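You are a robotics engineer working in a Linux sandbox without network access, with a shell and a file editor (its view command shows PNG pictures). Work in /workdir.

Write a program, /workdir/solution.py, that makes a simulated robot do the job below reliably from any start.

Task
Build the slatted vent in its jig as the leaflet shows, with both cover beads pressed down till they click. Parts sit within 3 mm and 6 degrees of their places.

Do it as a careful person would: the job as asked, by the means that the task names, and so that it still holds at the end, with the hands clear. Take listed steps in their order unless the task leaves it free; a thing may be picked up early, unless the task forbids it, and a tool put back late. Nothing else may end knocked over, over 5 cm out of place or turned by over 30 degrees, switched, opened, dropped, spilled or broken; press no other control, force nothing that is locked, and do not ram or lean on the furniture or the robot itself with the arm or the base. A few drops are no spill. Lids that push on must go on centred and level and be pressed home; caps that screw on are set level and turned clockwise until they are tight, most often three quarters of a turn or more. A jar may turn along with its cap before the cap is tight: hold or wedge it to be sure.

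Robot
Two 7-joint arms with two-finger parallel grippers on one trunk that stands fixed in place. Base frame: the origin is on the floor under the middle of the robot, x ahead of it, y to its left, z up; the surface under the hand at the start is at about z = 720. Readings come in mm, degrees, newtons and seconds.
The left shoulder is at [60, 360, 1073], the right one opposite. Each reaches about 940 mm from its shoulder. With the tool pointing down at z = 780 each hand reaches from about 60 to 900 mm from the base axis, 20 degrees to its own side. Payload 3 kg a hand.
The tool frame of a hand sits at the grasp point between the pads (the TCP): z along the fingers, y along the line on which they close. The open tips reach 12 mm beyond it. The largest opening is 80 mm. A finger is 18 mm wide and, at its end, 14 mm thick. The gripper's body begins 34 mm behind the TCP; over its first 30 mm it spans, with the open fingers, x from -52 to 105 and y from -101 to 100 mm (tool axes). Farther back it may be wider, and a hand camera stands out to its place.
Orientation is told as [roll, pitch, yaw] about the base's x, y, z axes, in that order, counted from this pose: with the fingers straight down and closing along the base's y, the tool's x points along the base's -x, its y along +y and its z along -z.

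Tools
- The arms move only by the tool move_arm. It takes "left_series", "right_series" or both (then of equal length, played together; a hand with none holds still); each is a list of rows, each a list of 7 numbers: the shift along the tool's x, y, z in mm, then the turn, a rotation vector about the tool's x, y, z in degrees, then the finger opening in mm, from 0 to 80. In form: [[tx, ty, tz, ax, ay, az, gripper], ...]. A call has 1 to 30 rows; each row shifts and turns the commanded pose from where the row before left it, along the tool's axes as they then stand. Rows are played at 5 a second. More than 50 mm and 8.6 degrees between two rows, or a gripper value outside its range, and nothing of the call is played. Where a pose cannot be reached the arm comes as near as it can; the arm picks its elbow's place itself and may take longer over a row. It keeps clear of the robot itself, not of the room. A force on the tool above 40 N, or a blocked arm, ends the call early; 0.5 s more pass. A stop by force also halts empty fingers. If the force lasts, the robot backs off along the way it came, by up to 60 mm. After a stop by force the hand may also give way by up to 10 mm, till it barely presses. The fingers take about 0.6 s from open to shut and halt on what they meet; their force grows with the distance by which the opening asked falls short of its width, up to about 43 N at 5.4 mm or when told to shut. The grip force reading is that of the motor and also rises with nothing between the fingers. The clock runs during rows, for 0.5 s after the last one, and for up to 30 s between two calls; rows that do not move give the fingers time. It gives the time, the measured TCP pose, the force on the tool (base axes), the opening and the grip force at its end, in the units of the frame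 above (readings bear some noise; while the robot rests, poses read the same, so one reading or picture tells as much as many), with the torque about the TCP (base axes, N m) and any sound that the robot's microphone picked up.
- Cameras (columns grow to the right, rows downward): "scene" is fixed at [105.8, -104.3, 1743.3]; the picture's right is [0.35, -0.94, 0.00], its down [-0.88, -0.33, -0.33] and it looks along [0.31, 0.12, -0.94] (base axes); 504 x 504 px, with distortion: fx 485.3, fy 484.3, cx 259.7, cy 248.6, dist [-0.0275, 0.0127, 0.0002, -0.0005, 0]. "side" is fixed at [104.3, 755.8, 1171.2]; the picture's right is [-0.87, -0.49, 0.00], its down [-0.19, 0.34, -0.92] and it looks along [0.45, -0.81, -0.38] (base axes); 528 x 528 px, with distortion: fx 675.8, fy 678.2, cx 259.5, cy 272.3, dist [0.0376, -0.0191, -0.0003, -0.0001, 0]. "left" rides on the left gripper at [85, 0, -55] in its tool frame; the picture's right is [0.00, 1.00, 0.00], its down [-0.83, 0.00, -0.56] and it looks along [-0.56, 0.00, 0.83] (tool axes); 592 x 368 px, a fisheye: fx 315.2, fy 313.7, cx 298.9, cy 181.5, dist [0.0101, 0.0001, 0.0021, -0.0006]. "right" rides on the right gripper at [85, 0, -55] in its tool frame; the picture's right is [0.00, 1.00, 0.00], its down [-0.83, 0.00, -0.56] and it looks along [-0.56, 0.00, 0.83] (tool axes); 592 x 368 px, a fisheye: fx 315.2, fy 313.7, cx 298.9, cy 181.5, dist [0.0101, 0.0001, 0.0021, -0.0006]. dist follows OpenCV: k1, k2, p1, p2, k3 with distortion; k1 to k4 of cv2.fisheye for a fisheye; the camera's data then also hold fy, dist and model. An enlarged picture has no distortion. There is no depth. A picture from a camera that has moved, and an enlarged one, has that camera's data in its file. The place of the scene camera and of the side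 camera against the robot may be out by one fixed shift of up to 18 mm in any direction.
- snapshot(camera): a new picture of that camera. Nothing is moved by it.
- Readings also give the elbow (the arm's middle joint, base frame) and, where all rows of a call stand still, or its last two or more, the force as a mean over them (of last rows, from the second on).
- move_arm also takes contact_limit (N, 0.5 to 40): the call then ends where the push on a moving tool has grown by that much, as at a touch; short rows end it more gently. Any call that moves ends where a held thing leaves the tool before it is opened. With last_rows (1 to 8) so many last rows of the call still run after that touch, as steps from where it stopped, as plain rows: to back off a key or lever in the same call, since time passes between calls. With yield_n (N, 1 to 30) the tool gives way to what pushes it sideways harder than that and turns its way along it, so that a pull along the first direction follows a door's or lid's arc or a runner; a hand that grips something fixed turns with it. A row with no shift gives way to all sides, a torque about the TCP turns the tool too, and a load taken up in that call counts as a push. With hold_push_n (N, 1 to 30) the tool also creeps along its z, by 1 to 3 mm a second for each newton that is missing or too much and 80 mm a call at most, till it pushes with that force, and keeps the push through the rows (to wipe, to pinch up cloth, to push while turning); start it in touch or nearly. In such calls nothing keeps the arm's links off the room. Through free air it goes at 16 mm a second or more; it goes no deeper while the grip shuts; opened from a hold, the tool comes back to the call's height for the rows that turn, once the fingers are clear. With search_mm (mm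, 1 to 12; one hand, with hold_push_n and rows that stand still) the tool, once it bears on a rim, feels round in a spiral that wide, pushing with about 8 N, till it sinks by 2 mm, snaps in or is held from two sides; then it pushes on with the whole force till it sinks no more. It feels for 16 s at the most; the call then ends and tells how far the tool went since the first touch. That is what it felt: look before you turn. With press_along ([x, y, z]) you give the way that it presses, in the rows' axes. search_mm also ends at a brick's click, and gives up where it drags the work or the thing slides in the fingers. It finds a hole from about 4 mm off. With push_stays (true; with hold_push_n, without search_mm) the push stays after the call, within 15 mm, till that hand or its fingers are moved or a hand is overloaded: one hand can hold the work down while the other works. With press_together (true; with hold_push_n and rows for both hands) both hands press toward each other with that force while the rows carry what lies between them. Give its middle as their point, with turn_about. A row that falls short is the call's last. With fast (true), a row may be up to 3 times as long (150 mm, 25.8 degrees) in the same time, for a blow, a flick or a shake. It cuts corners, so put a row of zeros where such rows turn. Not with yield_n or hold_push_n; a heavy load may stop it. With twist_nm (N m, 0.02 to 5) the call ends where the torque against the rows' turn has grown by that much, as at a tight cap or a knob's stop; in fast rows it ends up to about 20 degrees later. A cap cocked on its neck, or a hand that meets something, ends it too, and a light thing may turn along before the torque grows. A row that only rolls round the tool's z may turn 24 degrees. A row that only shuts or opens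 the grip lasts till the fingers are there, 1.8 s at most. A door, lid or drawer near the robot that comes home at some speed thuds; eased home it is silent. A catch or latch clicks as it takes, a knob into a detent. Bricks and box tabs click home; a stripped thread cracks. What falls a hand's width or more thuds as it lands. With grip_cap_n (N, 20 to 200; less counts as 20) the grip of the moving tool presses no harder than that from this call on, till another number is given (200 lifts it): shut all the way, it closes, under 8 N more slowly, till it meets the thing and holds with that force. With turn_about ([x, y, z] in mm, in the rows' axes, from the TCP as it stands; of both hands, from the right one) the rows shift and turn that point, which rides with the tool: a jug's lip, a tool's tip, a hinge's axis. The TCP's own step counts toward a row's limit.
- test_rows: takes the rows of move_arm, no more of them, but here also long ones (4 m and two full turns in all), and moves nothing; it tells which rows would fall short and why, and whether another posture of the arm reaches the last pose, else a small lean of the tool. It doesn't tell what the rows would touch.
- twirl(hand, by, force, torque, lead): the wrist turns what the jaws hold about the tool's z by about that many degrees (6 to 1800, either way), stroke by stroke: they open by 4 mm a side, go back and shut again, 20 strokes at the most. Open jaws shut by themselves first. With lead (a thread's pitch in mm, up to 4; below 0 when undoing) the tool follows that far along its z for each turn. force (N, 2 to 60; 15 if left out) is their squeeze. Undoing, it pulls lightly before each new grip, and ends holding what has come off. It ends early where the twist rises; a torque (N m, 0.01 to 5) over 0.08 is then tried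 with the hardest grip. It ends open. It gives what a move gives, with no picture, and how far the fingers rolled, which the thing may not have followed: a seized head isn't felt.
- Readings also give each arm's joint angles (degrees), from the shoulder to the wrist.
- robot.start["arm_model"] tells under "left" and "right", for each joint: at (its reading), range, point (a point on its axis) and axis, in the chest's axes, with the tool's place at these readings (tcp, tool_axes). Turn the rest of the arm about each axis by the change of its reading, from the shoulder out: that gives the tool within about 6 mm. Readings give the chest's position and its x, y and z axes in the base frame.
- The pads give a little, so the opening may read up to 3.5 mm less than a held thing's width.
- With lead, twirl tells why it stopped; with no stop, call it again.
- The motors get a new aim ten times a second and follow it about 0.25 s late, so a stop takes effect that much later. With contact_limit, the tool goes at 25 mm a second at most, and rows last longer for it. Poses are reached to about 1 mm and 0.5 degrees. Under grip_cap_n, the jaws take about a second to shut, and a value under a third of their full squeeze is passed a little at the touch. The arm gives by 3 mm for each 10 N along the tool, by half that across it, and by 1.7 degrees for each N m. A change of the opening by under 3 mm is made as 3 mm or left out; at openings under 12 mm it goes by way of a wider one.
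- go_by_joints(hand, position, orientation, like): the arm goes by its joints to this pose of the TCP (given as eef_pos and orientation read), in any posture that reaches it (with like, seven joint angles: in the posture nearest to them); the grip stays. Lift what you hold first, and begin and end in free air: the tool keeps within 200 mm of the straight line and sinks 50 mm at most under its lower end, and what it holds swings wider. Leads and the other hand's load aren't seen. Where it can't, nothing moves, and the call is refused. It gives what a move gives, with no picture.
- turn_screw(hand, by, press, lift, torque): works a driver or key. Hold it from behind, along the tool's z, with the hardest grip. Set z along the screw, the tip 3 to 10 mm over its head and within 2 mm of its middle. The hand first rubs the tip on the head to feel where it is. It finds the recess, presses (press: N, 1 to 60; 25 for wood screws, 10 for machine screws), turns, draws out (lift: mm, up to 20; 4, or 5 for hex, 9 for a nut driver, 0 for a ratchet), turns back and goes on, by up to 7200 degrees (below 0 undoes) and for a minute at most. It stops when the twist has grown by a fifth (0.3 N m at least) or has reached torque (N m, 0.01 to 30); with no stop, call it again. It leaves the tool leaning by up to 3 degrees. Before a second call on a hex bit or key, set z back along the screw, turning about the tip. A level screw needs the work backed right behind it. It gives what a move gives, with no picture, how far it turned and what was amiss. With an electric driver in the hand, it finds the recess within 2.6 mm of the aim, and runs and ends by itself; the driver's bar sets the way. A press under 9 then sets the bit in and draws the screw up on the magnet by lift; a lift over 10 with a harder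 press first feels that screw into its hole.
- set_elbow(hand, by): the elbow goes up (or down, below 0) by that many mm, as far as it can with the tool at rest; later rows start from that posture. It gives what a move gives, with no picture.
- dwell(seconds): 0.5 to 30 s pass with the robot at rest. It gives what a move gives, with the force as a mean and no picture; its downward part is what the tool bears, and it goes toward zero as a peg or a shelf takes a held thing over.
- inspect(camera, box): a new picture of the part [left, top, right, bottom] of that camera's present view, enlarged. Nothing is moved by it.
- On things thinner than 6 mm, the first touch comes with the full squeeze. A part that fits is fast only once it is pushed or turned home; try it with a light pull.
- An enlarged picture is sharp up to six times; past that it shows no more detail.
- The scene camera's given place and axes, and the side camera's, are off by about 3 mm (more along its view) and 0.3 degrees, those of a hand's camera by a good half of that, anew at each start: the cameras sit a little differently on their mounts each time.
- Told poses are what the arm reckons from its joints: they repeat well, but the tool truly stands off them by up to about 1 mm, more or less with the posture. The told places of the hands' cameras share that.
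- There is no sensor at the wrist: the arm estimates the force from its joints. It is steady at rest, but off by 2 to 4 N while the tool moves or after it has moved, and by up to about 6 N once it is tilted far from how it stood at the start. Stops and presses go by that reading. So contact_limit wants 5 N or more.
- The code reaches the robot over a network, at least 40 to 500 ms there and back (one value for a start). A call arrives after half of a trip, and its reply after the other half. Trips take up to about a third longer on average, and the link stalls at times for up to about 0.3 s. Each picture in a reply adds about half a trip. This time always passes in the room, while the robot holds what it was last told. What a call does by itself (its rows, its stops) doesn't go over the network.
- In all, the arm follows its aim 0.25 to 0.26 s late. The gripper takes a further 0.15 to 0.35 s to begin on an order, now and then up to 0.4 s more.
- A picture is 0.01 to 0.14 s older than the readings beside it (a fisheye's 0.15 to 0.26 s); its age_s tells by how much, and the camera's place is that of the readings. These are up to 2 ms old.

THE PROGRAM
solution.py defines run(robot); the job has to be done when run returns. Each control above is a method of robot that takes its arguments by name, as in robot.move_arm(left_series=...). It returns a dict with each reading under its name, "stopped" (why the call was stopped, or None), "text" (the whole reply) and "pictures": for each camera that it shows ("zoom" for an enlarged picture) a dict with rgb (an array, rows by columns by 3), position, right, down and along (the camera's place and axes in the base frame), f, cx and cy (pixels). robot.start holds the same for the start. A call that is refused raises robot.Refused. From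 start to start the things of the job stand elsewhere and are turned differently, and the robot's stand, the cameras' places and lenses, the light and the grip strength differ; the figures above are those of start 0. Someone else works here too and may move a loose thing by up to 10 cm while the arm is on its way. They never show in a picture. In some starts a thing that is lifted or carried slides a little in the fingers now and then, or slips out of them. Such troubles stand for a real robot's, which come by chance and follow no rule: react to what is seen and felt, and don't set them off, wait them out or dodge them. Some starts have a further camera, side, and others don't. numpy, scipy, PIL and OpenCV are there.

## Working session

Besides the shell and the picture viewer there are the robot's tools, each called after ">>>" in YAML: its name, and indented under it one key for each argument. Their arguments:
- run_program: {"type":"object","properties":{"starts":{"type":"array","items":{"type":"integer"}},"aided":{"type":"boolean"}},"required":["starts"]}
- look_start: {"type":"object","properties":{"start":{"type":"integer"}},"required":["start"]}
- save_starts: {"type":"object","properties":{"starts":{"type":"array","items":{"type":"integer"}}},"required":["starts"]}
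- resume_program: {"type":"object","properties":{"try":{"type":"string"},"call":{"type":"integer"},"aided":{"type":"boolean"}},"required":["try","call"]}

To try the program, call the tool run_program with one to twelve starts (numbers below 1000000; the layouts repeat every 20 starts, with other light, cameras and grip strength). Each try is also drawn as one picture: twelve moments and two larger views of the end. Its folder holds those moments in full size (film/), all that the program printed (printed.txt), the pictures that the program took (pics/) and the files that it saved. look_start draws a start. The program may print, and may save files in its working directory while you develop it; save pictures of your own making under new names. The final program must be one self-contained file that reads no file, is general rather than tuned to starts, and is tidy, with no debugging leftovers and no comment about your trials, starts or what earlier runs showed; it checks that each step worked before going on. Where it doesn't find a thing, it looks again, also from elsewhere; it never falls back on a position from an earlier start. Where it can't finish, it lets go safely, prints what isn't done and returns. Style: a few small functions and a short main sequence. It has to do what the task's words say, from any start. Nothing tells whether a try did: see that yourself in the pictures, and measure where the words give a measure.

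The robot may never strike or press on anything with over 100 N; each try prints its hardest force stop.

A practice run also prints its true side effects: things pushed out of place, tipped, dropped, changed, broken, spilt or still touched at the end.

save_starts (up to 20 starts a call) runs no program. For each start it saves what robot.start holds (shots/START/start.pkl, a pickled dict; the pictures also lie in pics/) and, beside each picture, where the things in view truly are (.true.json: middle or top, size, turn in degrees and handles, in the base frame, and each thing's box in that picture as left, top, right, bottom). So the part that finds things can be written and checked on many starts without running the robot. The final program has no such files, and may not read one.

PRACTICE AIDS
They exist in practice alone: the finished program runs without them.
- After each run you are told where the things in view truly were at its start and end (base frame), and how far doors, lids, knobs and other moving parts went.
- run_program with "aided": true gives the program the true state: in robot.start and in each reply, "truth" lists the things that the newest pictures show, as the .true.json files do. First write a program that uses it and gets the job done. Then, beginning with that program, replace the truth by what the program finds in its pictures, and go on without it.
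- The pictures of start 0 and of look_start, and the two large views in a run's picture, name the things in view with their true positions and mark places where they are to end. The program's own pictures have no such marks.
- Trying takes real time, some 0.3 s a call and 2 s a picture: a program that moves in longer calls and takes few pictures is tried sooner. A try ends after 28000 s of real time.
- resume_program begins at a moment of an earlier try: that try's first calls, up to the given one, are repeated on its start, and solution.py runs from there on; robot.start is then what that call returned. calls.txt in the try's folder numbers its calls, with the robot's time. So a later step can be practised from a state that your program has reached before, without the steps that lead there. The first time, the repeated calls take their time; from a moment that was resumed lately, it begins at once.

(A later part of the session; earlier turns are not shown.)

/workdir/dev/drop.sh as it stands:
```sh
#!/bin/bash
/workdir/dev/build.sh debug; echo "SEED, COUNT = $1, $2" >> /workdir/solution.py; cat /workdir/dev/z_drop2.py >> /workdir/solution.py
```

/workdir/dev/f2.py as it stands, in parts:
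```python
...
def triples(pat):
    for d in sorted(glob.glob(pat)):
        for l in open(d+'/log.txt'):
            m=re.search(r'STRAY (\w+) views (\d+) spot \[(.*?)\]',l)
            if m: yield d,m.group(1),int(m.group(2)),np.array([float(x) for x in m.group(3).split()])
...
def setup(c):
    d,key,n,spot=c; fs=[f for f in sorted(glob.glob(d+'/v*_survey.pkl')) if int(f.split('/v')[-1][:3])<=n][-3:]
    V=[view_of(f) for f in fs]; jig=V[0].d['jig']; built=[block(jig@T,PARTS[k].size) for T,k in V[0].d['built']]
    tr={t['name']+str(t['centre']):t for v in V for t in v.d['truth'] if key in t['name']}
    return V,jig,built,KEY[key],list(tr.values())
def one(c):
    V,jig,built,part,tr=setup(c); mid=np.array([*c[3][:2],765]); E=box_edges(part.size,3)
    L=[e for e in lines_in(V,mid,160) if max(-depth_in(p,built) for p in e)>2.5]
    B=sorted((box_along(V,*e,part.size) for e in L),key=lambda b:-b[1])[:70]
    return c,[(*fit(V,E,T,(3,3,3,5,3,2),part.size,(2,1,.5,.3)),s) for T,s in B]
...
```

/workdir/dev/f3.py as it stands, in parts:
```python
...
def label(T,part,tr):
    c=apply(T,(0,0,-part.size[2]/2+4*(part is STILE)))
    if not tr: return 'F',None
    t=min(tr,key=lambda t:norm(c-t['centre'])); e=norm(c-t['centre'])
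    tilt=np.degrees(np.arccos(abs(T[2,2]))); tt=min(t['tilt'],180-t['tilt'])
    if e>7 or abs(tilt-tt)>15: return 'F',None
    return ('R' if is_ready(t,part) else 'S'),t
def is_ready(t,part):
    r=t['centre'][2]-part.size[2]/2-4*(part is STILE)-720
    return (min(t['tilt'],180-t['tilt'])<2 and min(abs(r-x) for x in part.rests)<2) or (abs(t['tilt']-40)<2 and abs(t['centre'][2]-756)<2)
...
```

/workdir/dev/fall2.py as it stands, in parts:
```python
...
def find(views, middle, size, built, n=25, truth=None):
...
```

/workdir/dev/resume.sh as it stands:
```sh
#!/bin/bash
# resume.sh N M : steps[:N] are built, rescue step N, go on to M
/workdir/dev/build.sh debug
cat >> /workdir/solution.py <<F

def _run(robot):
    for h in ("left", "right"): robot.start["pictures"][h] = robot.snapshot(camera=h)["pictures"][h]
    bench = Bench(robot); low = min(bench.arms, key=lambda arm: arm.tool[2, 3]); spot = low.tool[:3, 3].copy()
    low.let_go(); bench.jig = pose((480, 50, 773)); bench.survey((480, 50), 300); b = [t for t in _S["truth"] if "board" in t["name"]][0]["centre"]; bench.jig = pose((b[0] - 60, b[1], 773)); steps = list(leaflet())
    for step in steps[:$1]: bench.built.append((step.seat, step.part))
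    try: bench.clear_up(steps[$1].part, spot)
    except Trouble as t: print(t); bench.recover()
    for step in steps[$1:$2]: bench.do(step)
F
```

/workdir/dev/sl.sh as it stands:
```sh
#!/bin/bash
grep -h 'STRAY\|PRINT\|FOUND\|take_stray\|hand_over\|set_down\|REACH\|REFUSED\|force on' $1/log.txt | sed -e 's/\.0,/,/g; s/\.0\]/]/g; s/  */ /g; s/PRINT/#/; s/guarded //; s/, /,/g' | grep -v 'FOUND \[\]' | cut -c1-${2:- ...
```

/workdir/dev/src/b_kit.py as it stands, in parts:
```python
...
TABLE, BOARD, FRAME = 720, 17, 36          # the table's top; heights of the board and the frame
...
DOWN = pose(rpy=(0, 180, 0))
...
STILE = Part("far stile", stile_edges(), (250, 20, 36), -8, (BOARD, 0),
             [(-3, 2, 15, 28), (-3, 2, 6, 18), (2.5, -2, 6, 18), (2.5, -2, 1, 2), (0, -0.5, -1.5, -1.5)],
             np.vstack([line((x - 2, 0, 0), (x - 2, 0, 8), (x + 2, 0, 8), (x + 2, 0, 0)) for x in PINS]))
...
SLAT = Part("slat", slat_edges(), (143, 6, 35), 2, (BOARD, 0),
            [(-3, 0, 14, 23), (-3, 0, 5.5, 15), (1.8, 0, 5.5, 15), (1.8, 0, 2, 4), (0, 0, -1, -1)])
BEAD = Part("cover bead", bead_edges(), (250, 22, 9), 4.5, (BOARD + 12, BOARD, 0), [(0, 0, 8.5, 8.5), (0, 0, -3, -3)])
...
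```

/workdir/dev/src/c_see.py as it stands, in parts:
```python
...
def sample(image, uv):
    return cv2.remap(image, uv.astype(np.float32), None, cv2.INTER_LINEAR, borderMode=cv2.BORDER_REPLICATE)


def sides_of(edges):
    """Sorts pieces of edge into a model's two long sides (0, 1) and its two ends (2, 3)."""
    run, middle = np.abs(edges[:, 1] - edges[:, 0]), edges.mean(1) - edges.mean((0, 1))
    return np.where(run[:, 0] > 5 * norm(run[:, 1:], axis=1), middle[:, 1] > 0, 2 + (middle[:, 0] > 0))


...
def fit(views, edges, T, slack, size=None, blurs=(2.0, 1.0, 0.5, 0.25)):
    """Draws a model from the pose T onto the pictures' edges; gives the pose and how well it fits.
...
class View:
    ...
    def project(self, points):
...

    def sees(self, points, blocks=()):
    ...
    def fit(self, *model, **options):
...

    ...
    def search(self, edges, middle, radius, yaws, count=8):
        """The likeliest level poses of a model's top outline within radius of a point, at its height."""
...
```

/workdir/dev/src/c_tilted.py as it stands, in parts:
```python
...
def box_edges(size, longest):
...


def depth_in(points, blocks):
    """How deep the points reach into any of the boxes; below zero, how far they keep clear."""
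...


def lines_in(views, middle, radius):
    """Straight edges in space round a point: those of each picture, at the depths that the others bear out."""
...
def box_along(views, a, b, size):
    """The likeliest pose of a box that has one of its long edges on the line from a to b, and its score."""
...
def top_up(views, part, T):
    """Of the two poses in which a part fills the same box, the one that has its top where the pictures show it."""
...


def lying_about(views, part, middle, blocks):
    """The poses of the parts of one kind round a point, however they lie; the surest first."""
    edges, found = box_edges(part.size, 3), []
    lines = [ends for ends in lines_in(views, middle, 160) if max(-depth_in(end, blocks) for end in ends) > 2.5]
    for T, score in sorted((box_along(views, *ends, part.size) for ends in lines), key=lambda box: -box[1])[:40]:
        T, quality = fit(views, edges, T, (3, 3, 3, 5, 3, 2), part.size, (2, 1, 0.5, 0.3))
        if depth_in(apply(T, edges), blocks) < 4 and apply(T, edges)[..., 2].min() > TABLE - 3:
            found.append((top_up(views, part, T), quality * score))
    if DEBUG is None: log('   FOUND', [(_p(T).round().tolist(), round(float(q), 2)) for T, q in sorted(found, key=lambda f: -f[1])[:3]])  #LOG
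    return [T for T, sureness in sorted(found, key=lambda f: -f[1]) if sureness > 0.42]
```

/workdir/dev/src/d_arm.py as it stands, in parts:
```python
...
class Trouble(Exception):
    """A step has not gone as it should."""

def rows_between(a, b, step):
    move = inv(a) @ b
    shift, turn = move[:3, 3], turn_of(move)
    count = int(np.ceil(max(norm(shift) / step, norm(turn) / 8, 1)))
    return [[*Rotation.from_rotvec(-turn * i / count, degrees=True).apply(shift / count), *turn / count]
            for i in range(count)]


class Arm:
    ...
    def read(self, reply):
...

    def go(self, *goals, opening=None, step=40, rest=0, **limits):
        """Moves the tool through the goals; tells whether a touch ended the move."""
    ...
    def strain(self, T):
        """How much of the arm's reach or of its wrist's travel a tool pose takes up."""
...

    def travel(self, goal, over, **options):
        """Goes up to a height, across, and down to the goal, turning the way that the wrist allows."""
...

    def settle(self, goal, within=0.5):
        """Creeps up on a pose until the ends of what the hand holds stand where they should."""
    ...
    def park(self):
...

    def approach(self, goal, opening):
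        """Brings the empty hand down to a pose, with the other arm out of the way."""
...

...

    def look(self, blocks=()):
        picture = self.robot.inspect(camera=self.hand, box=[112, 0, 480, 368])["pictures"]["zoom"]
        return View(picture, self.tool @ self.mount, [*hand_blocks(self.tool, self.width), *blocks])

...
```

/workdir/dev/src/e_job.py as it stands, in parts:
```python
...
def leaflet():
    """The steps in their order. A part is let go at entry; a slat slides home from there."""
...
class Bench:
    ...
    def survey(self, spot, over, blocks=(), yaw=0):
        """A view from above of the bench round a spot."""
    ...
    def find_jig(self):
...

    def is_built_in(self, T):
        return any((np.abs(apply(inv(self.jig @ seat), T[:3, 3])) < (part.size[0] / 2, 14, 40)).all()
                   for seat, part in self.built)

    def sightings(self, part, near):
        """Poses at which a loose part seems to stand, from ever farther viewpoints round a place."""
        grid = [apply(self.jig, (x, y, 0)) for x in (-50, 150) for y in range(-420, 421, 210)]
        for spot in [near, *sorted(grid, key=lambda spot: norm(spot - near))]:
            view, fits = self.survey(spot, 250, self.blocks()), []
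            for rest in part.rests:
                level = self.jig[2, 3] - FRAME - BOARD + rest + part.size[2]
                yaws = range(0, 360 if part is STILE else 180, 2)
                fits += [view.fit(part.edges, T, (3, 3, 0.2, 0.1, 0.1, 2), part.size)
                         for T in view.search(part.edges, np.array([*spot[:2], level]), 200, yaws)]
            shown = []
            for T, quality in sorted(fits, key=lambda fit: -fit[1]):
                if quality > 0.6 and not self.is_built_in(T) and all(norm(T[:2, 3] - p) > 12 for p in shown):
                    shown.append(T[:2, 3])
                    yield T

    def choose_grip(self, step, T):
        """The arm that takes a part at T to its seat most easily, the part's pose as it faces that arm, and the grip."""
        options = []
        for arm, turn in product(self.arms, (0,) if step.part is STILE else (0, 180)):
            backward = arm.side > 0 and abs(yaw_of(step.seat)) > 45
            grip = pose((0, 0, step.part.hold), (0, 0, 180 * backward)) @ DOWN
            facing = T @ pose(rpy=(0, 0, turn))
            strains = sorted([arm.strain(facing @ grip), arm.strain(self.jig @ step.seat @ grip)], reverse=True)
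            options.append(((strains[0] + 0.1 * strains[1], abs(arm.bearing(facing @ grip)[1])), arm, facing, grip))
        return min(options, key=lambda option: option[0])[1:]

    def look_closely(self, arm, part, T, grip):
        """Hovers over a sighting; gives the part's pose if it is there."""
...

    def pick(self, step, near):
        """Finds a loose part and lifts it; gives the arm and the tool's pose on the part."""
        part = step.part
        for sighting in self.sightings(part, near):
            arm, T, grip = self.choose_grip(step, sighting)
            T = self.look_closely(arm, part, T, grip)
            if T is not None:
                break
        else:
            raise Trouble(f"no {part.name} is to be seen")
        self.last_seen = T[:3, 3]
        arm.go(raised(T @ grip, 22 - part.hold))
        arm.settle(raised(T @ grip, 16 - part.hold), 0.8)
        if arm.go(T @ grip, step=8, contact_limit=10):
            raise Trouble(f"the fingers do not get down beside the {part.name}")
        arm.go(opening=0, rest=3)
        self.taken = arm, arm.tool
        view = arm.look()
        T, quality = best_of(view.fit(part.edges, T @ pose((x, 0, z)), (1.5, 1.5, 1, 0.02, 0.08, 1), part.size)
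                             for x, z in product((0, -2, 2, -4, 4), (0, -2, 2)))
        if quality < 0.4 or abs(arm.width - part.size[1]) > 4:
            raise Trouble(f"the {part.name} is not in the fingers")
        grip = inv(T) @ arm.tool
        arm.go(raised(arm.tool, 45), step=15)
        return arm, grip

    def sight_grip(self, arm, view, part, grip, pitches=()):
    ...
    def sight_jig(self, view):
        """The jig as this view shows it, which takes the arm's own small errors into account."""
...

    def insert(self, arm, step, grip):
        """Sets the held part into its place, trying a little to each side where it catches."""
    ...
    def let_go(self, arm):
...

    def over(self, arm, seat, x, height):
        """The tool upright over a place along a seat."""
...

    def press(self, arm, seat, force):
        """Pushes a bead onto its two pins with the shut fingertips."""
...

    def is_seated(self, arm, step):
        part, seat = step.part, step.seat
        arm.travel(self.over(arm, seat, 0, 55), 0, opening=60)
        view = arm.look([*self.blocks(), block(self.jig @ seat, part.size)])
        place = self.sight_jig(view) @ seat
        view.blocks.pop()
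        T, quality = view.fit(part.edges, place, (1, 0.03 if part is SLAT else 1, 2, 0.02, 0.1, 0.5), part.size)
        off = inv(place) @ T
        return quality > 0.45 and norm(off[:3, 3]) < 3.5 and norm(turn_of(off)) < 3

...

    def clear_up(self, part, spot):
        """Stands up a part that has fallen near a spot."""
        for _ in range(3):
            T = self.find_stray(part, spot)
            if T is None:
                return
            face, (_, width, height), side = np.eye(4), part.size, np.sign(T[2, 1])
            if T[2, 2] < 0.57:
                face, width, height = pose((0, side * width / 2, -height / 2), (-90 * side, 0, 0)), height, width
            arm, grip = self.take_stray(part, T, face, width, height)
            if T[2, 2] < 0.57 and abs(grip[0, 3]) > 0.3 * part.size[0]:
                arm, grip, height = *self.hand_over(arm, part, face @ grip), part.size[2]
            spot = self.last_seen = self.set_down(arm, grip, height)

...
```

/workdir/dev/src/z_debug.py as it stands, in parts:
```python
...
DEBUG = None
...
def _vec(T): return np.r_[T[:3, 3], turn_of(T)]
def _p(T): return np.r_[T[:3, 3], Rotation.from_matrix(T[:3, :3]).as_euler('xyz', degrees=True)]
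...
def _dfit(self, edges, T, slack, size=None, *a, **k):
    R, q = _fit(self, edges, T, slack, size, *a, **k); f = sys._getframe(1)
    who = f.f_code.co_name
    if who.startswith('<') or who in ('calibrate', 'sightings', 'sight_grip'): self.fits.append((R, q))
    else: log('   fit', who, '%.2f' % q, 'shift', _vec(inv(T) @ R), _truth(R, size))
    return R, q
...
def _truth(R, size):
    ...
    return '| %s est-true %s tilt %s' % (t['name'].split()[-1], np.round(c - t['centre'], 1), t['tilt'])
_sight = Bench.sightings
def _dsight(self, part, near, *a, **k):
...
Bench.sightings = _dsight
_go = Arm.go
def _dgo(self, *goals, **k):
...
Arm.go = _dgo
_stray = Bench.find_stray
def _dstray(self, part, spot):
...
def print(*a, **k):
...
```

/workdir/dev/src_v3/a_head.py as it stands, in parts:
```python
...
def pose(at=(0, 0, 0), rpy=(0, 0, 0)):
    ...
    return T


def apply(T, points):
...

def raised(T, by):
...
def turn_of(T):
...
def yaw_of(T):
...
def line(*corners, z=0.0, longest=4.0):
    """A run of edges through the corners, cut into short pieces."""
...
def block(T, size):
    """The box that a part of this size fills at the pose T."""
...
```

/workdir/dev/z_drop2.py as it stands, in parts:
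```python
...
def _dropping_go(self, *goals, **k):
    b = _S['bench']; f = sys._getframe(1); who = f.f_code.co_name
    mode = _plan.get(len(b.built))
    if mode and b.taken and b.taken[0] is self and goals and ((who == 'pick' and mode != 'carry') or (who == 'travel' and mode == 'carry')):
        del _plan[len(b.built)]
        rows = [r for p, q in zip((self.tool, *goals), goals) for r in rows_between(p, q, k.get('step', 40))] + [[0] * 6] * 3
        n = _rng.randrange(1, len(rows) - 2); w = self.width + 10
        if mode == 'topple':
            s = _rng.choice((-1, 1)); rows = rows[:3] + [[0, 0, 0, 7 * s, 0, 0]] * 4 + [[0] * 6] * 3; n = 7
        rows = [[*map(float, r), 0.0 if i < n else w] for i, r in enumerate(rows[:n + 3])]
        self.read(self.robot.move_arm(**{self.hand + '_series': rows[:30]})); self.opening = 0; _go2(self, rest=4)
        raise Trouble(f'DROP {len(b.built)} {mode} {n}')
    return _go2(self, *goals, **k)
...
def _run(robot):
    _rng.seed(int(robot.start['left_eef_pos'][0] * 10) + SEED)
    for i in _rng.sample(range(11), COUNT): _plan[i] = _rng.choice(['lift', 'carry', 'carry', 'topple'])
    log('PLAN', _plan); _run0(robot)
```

```bash
cd /workdir/dev; python - <<'E'
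p='/workdir/dev/src/c_tilted.py'; s=open(p).read()
a=s.index('def lying_about(')
s=s[:a]+'''def sureness(views, part, T):
    """How well the pictures show a part at a pose: its edges all round, and plain wood between them."""
    length, _, height = part.size
    edges, core = box_edges(part.size, 3), np.array([line((-0.42 * length, 0), (0.42 * length, 0), z=-share * height)[:, 0]
                                                     for share in (0.25, 0.5, 0.75)])
    shares, patchiness = [], []
    for view in views:
        seen, backing = view.sees(apply(T, edges.mean(1)), [block(T, part.size)]), view.backing(apply(T, edges))
        sides = [seen & (sides_of(edges).clip(1) == side) for side in (1, 1, 2, 3)]
        shares += [(backing[side].sum() + 0.6) / (side.sum() + 1) + 0.1 for side in sides]
        tones = sample(view.tones, view.project(apply(T, core)))
        patchiness += list(norm(tones - np.median(tones, 1, keepdims=True), axis=2)[view.sees(apply(T, core))])
    if DEBUG is not None: DEBUG.update(patch=np.mean(patchiness or [1]))  #DBG
    return (np.prod(shares) ** (1 / len(shares)) - 0.1) * (part is STILE or np.mean(patchiness or [1]) < 0.17)


def lying_about(views, part, middle, blocks):
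    """Poses at which parts of one kind may lie round a point, clear of the boxes, and how sure each is."""
    edges, (length, _, height) = box_edges(part.size, 3), part.size
    axis = line((-0.4 * length, 0), (0.4 * length, 0), z=-height / 2)
    lines = [ends for ends in lines_in(views, middle, 160) if max(-depth_in(end, blocks) for end in ends) > 2.5]
    for T, score in sorted((box_along(views, *ends, part.size) for ends in lines), key=lambda box: -box[1])[:60]:
        T, _ = fit(views, edges, T, (3, 3, 3, 5, 3, 2), part.size, (2, 1, 0.5, 0.3))
        outline = apply(T, edges)
        if depth_in(outline, blocks) < 3.5 and depth_in(apply(T, axis), blocks) < -1.5 and outline[..., 2].min() > TABLE - 3:
            yield top_up(views, part, T), score * sureness(views, part, T)


'''
open(p,'w').write(s)

p='/workdir/dev/src/e_job.py'; s=open(p).read()
a=s.index('    def is_built_in(self, T):'); b=s.index('    def choose_grip(')
s=s[:a]+'''    def is_built_in(self, T):
        return any((np.abs(apply(inv(self.jig @ seat), T[:3, 3])) < (part.size[0] / 2, 14, 40)).all()
                   for seat, part in self.built)

    def doubt(self, T):
        """Behind the board stands the leaflet, whose drawings look like parts."""
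        return 0.18 * (apply(inv(self.jig), T[:3, 3])[0] > 235)

    def spots(self, near):
        """A place, and then the rest of the bench from near to far."""
        grid = [apply(self.jig, (x, y, 0)) for x in (-50, 150) for y in range(-420, 421, 210)]
        return [near, *sorted(grid, key=lambda spot: norm(spot - near))]

    def standing(self, views, part, spot):
        """Poses at which a loose part seems to stand upright round a spot, the likeliest first."""
        fits, shown = [], []
        for rest in part.rests:
            level = self.jig[2, 3] - FRAME - BOARD + rest + part.size[2]
            yaws = range(0, 360 if part is STILE else 180, 2)
            fits += [fit(views, part.edges, T, (3, 3, 0.2, 0.1, 0.1, 2), part.size)
                     for T in views[0].search(part.edges, np.array([*spot[:2], level]), 200, yaws, 12)]
        for T, quality in sorted(fits, key=lambda fit: -fit[1]):
            if quality > 0.6 + self.doubt(T) and not self.is_built_in(T) and all(norm((T - S)[:2, 3]) > 12 for S in shown):
                shown.append(T)
                if DEBUG is None: log('   SIGHT', part.name, _p(inv(self.jig) @ T).round(), 'q %.2f' % quality, len(views), _truth(T, part.size))  #LOG
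        return shown

'''+s[b:]
a=s.index('    def pick(self, step, near):'); b=s.index('        arm.go(raised(T @ grip, 22 - part.hold))')
s=s[:a]+'''    def find(self, step):
        """Finds a loose part and brings a hand over it; gives the arm, the part's pose and the grip."""
        for spot in self.spots(self.last_seen):
            for sighting in self.standing([self.survey(spot, 250, self.blocks())], step.part, spot):
                arm, T, grip = self.choose_grip(step, sighting)
                T = self.look_closely(arm, step.part, T, grip)
                if T is not None:
                    self.last_seen = T[:3, 3]
                    return arm, T, grip
        raise Missing(f"no {step.part.name} is to be seen")

    def pick(self, arm, part, T, grip):
        """Lifts a standing part; gives the tool's pose on it."""
'''+s[b:]
s=s.replace('''        arm.go(raised(arm.tool, 45), step=15)
        return arm, grip
''','''        arm.go(raised(arm.tool, 45), step=15)
        return grip
''')
a=s.index('    def is_seated(')
s=s[:a]+'''    def is_seated(self, arm, step, sure=0.45):
        part, seat = step.part, step.seat
        arm.travel(self.over(arm, seat, 0, 55), 0, opening=60)
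        view = arm.look([*self.blocks(), block(self.jig @ seat, part.size)])
        place = self.sight_jig(view) @ seat
        view.blocks.pop()
        T, quality = view.fit(part.edges, place, (1, 0.03 if part is SLAT else 1, 2, 0.02, 0.1, 0.5), part.size)
        off = inv(place) @ T
        if DEBUG is None: log('   SEATED', part.name, sure, '%.2f' % quality, _vec(off))  #LOG
        return quality > sure and norm(off[:3, 3]) < 3.5 and norm(turn_of(off)) < 3

    def finish(self, arm, step, clicks):
        """Presses a bead home till it clicks, and checks that a part sits in its place."""
        for force in (28, 36, 36) if step.part is BEAD else ():
            self.press(arm, step.seat, force)
            if arm.clicks + arm.partner.clicks > clicks:
                break
        if not self.is_seated(arm, step):
            raise Trouble(f"the {step.part.name} does not sit in its place")
        if step.part is BEAD and arm.clicks + arm.partner.clicks == clicks:
            print("A cover bead lies flat, but it was not heard to click.")
        self.built.append((step.seat, step.part))

    def put_down(self):
        """Sets what a hand holds on the place that is kept for it, and lets go."""
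        if self.taken:
            arm, place = self.taken
            if arm.width > 3 and norm(arm.tool[:3, 3] - place[:3, 3]) > 3:
                arm.travel(raised(place, 30), self.jig[2, 3] + 75)
                arm.settle(raised(place, 20), 1)
                if not arm.go(raised(place, -10), step=3, contact_limit=8):
                    raise Trouble("nothing is felt to put the part down on")
            self.let_go(arm)

    def find_fallen(self, part, spot):
        """A part round a spot that neither stands ready to be picked nor sits in a seat."""
        views = [self.survey(spot, 200, self.blocks(), yaw) for yaw in (0, -50, 50)]
        blocks = self.blocks() + [block(T, part.size) for T in self.standing(views, part, spot)]
        found = lying_about(views, part, np.array([*spot[:2], TABLE + 45]), blocks)
        for T, sure in sorted(found, key=lambda fit: -fit[1]):
            rest = T[2, 3] - part.size[2] - (self.jig[2, 3] - FRAME - BOARD)
            ready = T[2, 2] > 0.997 and np.abs(np.subtract(part.rests, rest)).min() < 2.5
            seated = any(norm(apply(inv(self.jig @ step.seat), T[:3, 3])) < 4 for step in leaflet() if step.part is part)
            if ready or seated:
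                blocks.append(block(T, part.size))
            elif sure > 0.42 + self.doubt(T) and depth_in(apply(T, (0, 0, -part.size[2] / 2)), blocks) < -1.5:
                if DEBUG is None: log('   FOUND', '%.2f' % sure)  #LOG
                return T

    def grips_on(self, face, size):
        """Ways to grip a box by its uppermost face: the arm, the tool's pose, and the same on the face once shut."""
        length, width, height = size
        roll = np.degrees(np.arcsin(face[2, 1]))
        skew, depth, options = np.clip(roll, -20, 20) - roll, min(height, 12) / 2, []
        sink = depth - 1 + abs(np.sin(np.radians(skew))) * width / 2
        for arm, share in product(self.arms, (0.36, -0.36, 0.18, -0.18, 0.01, -0.01)):
            spot, hand = pose((share * length, 0, -depth)), pose((0, 0, 12 - sink), (0, 0, 180 * (share > 0))) @ DOWN
            goal = face @ spot @ pose(rpy=(skew, 0, 0)) @ hand
            rank = abs(share) * (-10 if width > 30 else 10) + arm.strain(goal)
            options += [(rank, arm, goal, spot @ hand)] * int(arm.strain(goal) < 1)
        return [option[1:] for option in sorted(options, key=lambda option: option[0])]

    def lift_fallen(self, face, size):
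        """Lifts a part that lies anyhow; gives the arm and the tool's pose on its uppermost face."""
        blocked = []
        for arm, goal, grip in self.grips_on(face, size):
            if any(norm(goal[:3, 3] - spot) < 10 for spot in blocked):
                continue
            hover = goal @ pose((0, 0, -max(30, self.jig[2, 3] + 35 - goal[2, 3])))
            arm.approach(raised(hover, 15), size[1] + 11)
            arm.settle(hover, 1)
            arm.go(goal, step=4, contact_limit=10)
            short = inv(goal) @ arm.tool
            if short[2, 3] > -4 - 15 * abs(face[2, 1]):
                arm.go(opening=0, rest=3)
                self.taken = arm, arm.tool
                if abs(arm.width - size[1]) > 4:
                    raise Trouble("the fallen part is not in the fingers")
                arm.go(hover @ pose((0, 0, -15)), step=10)
                return arm, grip @ short
            blocked.append(goal[:3, 3])
            arm.go(hover)
        raise Trouble("the fingers do not get down beside the fallen part")

    def hand_over(self, arm, part, grip):
        """Passes a part that is held across its height to the other hand, which takes it by its top."""
        other, end = arm.partner, np.sign(grip[0, 3])
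        T = pose((450, 0, TABLE + 190), (-45 * np.sign(grip[1, 2]), 0, 90 * arm.side * end))
        goal = T @ pose((grip[0, 3] - 104 * end, 0, part.hold), (0, 0, 180 * (end < 0))) @ DOWN
        arm.travel(T @ grip, TABLE + 190)
        arm.settle(T @ grip, 1)
        try:
            other.travel(goal @ pose((40, 0, -50)), 0, opening=part.size[1] + 30)
            other.settle(goal @ pose((0, 0, -25)), 1)
            other.go(goal, step=8, contact_limit=10)
            other.go(opening=0, rest=3)
            if abs(other.width - part.size[1]) > 4:
                raise Trouble(f"the other hand does not get the {part.name}")
        except Trouble:
            other.withdraw()
            raise
        self.keep_place(other, inv(T) @ other.tool, part.size[2])
        arm.withdraw()

    def keep_place(self, arm, grip, height):
        """Keeps the bare board behind the frame for what the hand holds."""
        places = [self.jig @ pose((160, 0, height - FRAME), (0, 0, yaw)) for yaw in (90, -90)]
        self.taken = arm, min((T @ grip for T in places), key=arm.strain)
        self.last_seen = places[0][:3, 3]

    def stand_up(self, part, spot):
        """Stands a part that has fallen near a spot on the bare board; tells whether there was one."""
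        T, (length, width, height) = self.find_fallen(part, spot), part.size
        if T is None:
            return False
        if T[2, 2] > 0.57:
            self.keep_place(*self.lift_fallen(T, part.size), height)
        else:
            side = np.sign(T[2, 1])
            face = pose((0, side * width / 2, -height / 2), (-90 * side, 0, 0))
            arm, grip = self.lift_fallen(T @ face, (length, height, width))
            if abs(grip[0, 3]) < 0.3 * length:
                self.keep_place(arm, grip, width)
                self.put_down()
                raise Trouble(f"the {part.name} still lies on its side")
            self.hand_over(arm, part, face @ grip)
        self.put_down()
        return True

    def recover(self, step, spots):
        """Empties the hands and stands up what has fallen; gives an arm if the part is in its seat after all."""
        self.put_down()
        if not any(self.stand_up(step.part, spot) for spot in spots):
            arm = min(self.arms, key=lambda arm: arm.strain(self.over(arm, step.seat, 0, 55)))
            arm.approach(self.over(arm, step.seat, 0, 55), 60)
            return arm if self.is_seated(arm, step, 0.7) else None

    def do(self, step):
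        self.last_seen, spots = apply(self.jig, (*step.supply, 0)), []
        clicks = sum(arm.clicks for arm in self.arms)
        for _ in range(8):
            try:
                arm = self.recover(step, spots) if spots else None
                if not arm:
                    arm, T, grip = self.find(step)
                    self.insert(arm, step, self.pick(arm, step.part, T, grip))
                return self.finish(arm, step, clicks)
            except Trouble as trouble:
                print(trouble)
                lowest = min((arm.tool[:3, 3] for arm in self.arms), key=lambda at: at[2])
                spots = self.spots(self.last_seen) if isinstance(trouble, Missing) else [lowest]
        raise Trouble(f"a {step.part.name} could not be fitted")


NUDGES = [(0, 0), (0, 0.8), (0, -0.8), (1.2, 0), (-1.2, 0), (2.4, 0), (-2.4, 0)]


def run(robot):
    bench, steps = Bench(robot), list(leaflet())
    try:
        bench.find_jig()
        for step in steps:
            bench.do(step)
        print("The vent is built.")
    except (Trouble, robot.Refused) as trouble:
        print(f"{trouble}. Not fitted:", ", ".join(step.part.name for step in steps[len(bench.built) - 1:]))
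    for wind_up in (bench.put_down, *(arm.park for arm in bench.arms)):
        with suppress(Trouble, robot.Refused):
            wind_up()

'''
open(p,'w').write(s)

p='/workdir/dev/src/d_arm.py'; s=open(p).read()
s=s.replace('''def rows_between(''','''class Missing(Trouble):
    """A part is nowhere to be seen."""


def rows_between(''')
s=s.replace('''    def look(self, blocks=()):''','''    def withdraw(self):
        """Lets go of the end of a part that the other hand holds, and makes way."""
        self.let_go()
        self.go(self.tool @ pose((80, 0, -30)))
        self.park()

    def look(self, blocks=()):''')
open(p,'w').write(s)

p='/workdir/dev/src/z_debug.py'; s=open(p).read()
a=s.index('_sight = Bench.sightings'); b=s.index('_go = Arm.go')
s=s[:a]+s[b:]
s=s.replace('Bench.find_stray','Bench.find_fallen').replace("'sightings', ","'standing', ")
open(p,'w').write(s)
E
sed -i 's/clear_up/stand_up/; s/bench.recover()/bench.put_down()/' resume.sh; sed -i 's/take_stray\\|hand_over\\|set_down/lift_fallen\\|hand_over\\|put_down/' sl.sh
cat > f7.py <<'E'
from f3 import *
def work(item):
    c,cand=item; V,jig,built,part,tr=setup(c)
    if abs(yaw_of(V[0].tool@DOWN))>20: V=[V[1],V[0],V[2]]
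    b=Bench.__new__(Bench); b.jig=jig; b.built=[(T,PARTS[k]) for T,k in V[0].d['built']]; it=iter(V); b.survey=lambda *a:next(it)
    log=[]; la=lying_about
    def spy(*a):
        for T,s in la(*a): log.append((T,s,DEBUG['patch'])); yield T,s
    globals_=Bench.find_fallen.__globals__; globals_['lying_about']=spy
    T=b.find_fallen(part,c[3]); globals_['lying_about']=la
    strays=[t for t in tr if not is_ready(t,part) and t['tilt']!=140 and norm(np.array(t['centre'])[:2]-c[3][:2])<170]
    if T is None: return ('%s %s %d MISS %s'%(c[0][-3:],c[1],c[2],[(t['centre'],t['tilt']) for t in strays])) if strays else None
    s,p=[(s,p) for X,s,p in log if X is T][0]
    return '%s %s %d %s sure %.2f patch %.2f'%(c[0][-3:],c[1],c[2],label(T,part,tr)[0],s,p)+str(apply(inv(jig)@T,(0,0,-part.size[2]/2)).round())+str(np.degrees(np.arcsin(T[2,:2].clip(-1,1))).round())+(' (stray there)' if strays else '')
if __name__=='__main__':
    from multiprocessing import Pool
    for r in Pool(2).imap(work,[(c,None) for c in triples(sys.argv[1])]):
        if r: print(r,flush=True)
E
time OMP_NUM_THREADS=1 timeout 570 python f7.py '/workdir/runs/022_*'
```

```text
200 rail 28 S sure 0.52 patch 0.04[  27. -430.  -43.][-1. 89.] (stray there)
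200 rail 31 S sure 0.56 patch 0.03[  27. -429.  -43.][  1. -89.] (stray there)
201 slat 46 S sure 0.71 patch 0.03[ -0. -56.   3.][  0. -89.] (stray there)
201 bead 79 S sure 0.50 patch 0.13[42.  0.  4.][-1. -1.] (stray there)
202 stile 9 S sure 0.63 patch 0.23[100.   5.  -6.][-5. -4.] (stray there)
202 slat 46 F sure 0.49 patch 0.02[ 79. 236. -17.][  1. -24.]
202 slat 58 S sure 0.86 patch 0.05[141.  -1. -33.][-1. 89.] (stray there)
202 slat 61 F sure 0.43 patch 0.04[243. -48.  -0.][ 10. -37.]
203 slat 34 S sure 0.71 patch 0.02[163. 234. -22.][ 1. 89.] (stray there)
203 slat 58 S sure 0.72 patch 0.03[-2. 69.  2.][  0. -89.] (stray there)
203 slat 79 S sure 0.72 patch 0.02[ -1. -30.   3.][ 0. 88.] (stray there)
205 slat 46 S sure 0.62 patch 0.04[ 64. 204.  -6.][10. -0.] (stray there)
205 slat 67 S sure 0.73 patch 0.02[-33. 221. -20.][ 0. 88.] (stray there)
206 slat 58 S sure 0.79 patch 0.07[-28. 203. -21.][-0. 88.] (stray there)
206 slat 64 F sure 0.51 patch 0.04[166.  -1. -16.][  1. -19.]
206 slat 85 F sure 0.44 patch 0.11[ -7.  15. -37.][ 7. 82.]
206 bead 106 S sure 0.55 patch 0.10[  39. -150.   -0.][11. 15.] (stray there)
209 slat 40 S sure 0.73 patch 0.02[196. 235. -33.][  0. -90.] (stray there)
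209 slat 43 S sure 0.81 patch 0.04[160.  -1. -33.][ 0. 90.] (stray there)
209 slat 58 S sure 0.68 patch 0.04[52. 70. 18.][-0.  1.] (stray there)
209 slat 91 S sure 0.76 patch 0.02[ -7. 234. -22.][  0. -88.] (stray there)
209 slat 94 F sure 0.44 patch 0.08[ -7.  16. -38.][ 2. 83.]
213 slat 34 S sure 0.76 patch 0.02[162. 235. -21.][-0. 90.] (stray there)
213 slat 37 F sure 0.46 patch 0.04[165.  -3. -19.][ 2. 19.]
real	6m27.730s
user	12m44.111s
sys	0m2.542s
```

```bash
cd /workdir/dev; sed -i 's/elif sure > 0.42 + self.doubt(T)/elif sure > (0.54 if part is SLAT else 0.42) + self.doubt(T)/' src/e_job.py
sed -i "s/for i in _rng.sample(range(11), COUNT)/for i in {_rng.choice([0, 1, 2]), *_rng.sample(range(11), COUNT)}/; s/mode = _plan.get(len(b.built))/mode = _plan.get(len(b.built) - 1)/; s/del _plan\[len(b.built)\]/del _plan[len(b.built) - 1]/; s/DROP {len(b.built)}/DROP {len(b.built) - 1}/" z_drop2.py; ./drop.sh 1 4
```

```text
935 /workdir/solution.py
```

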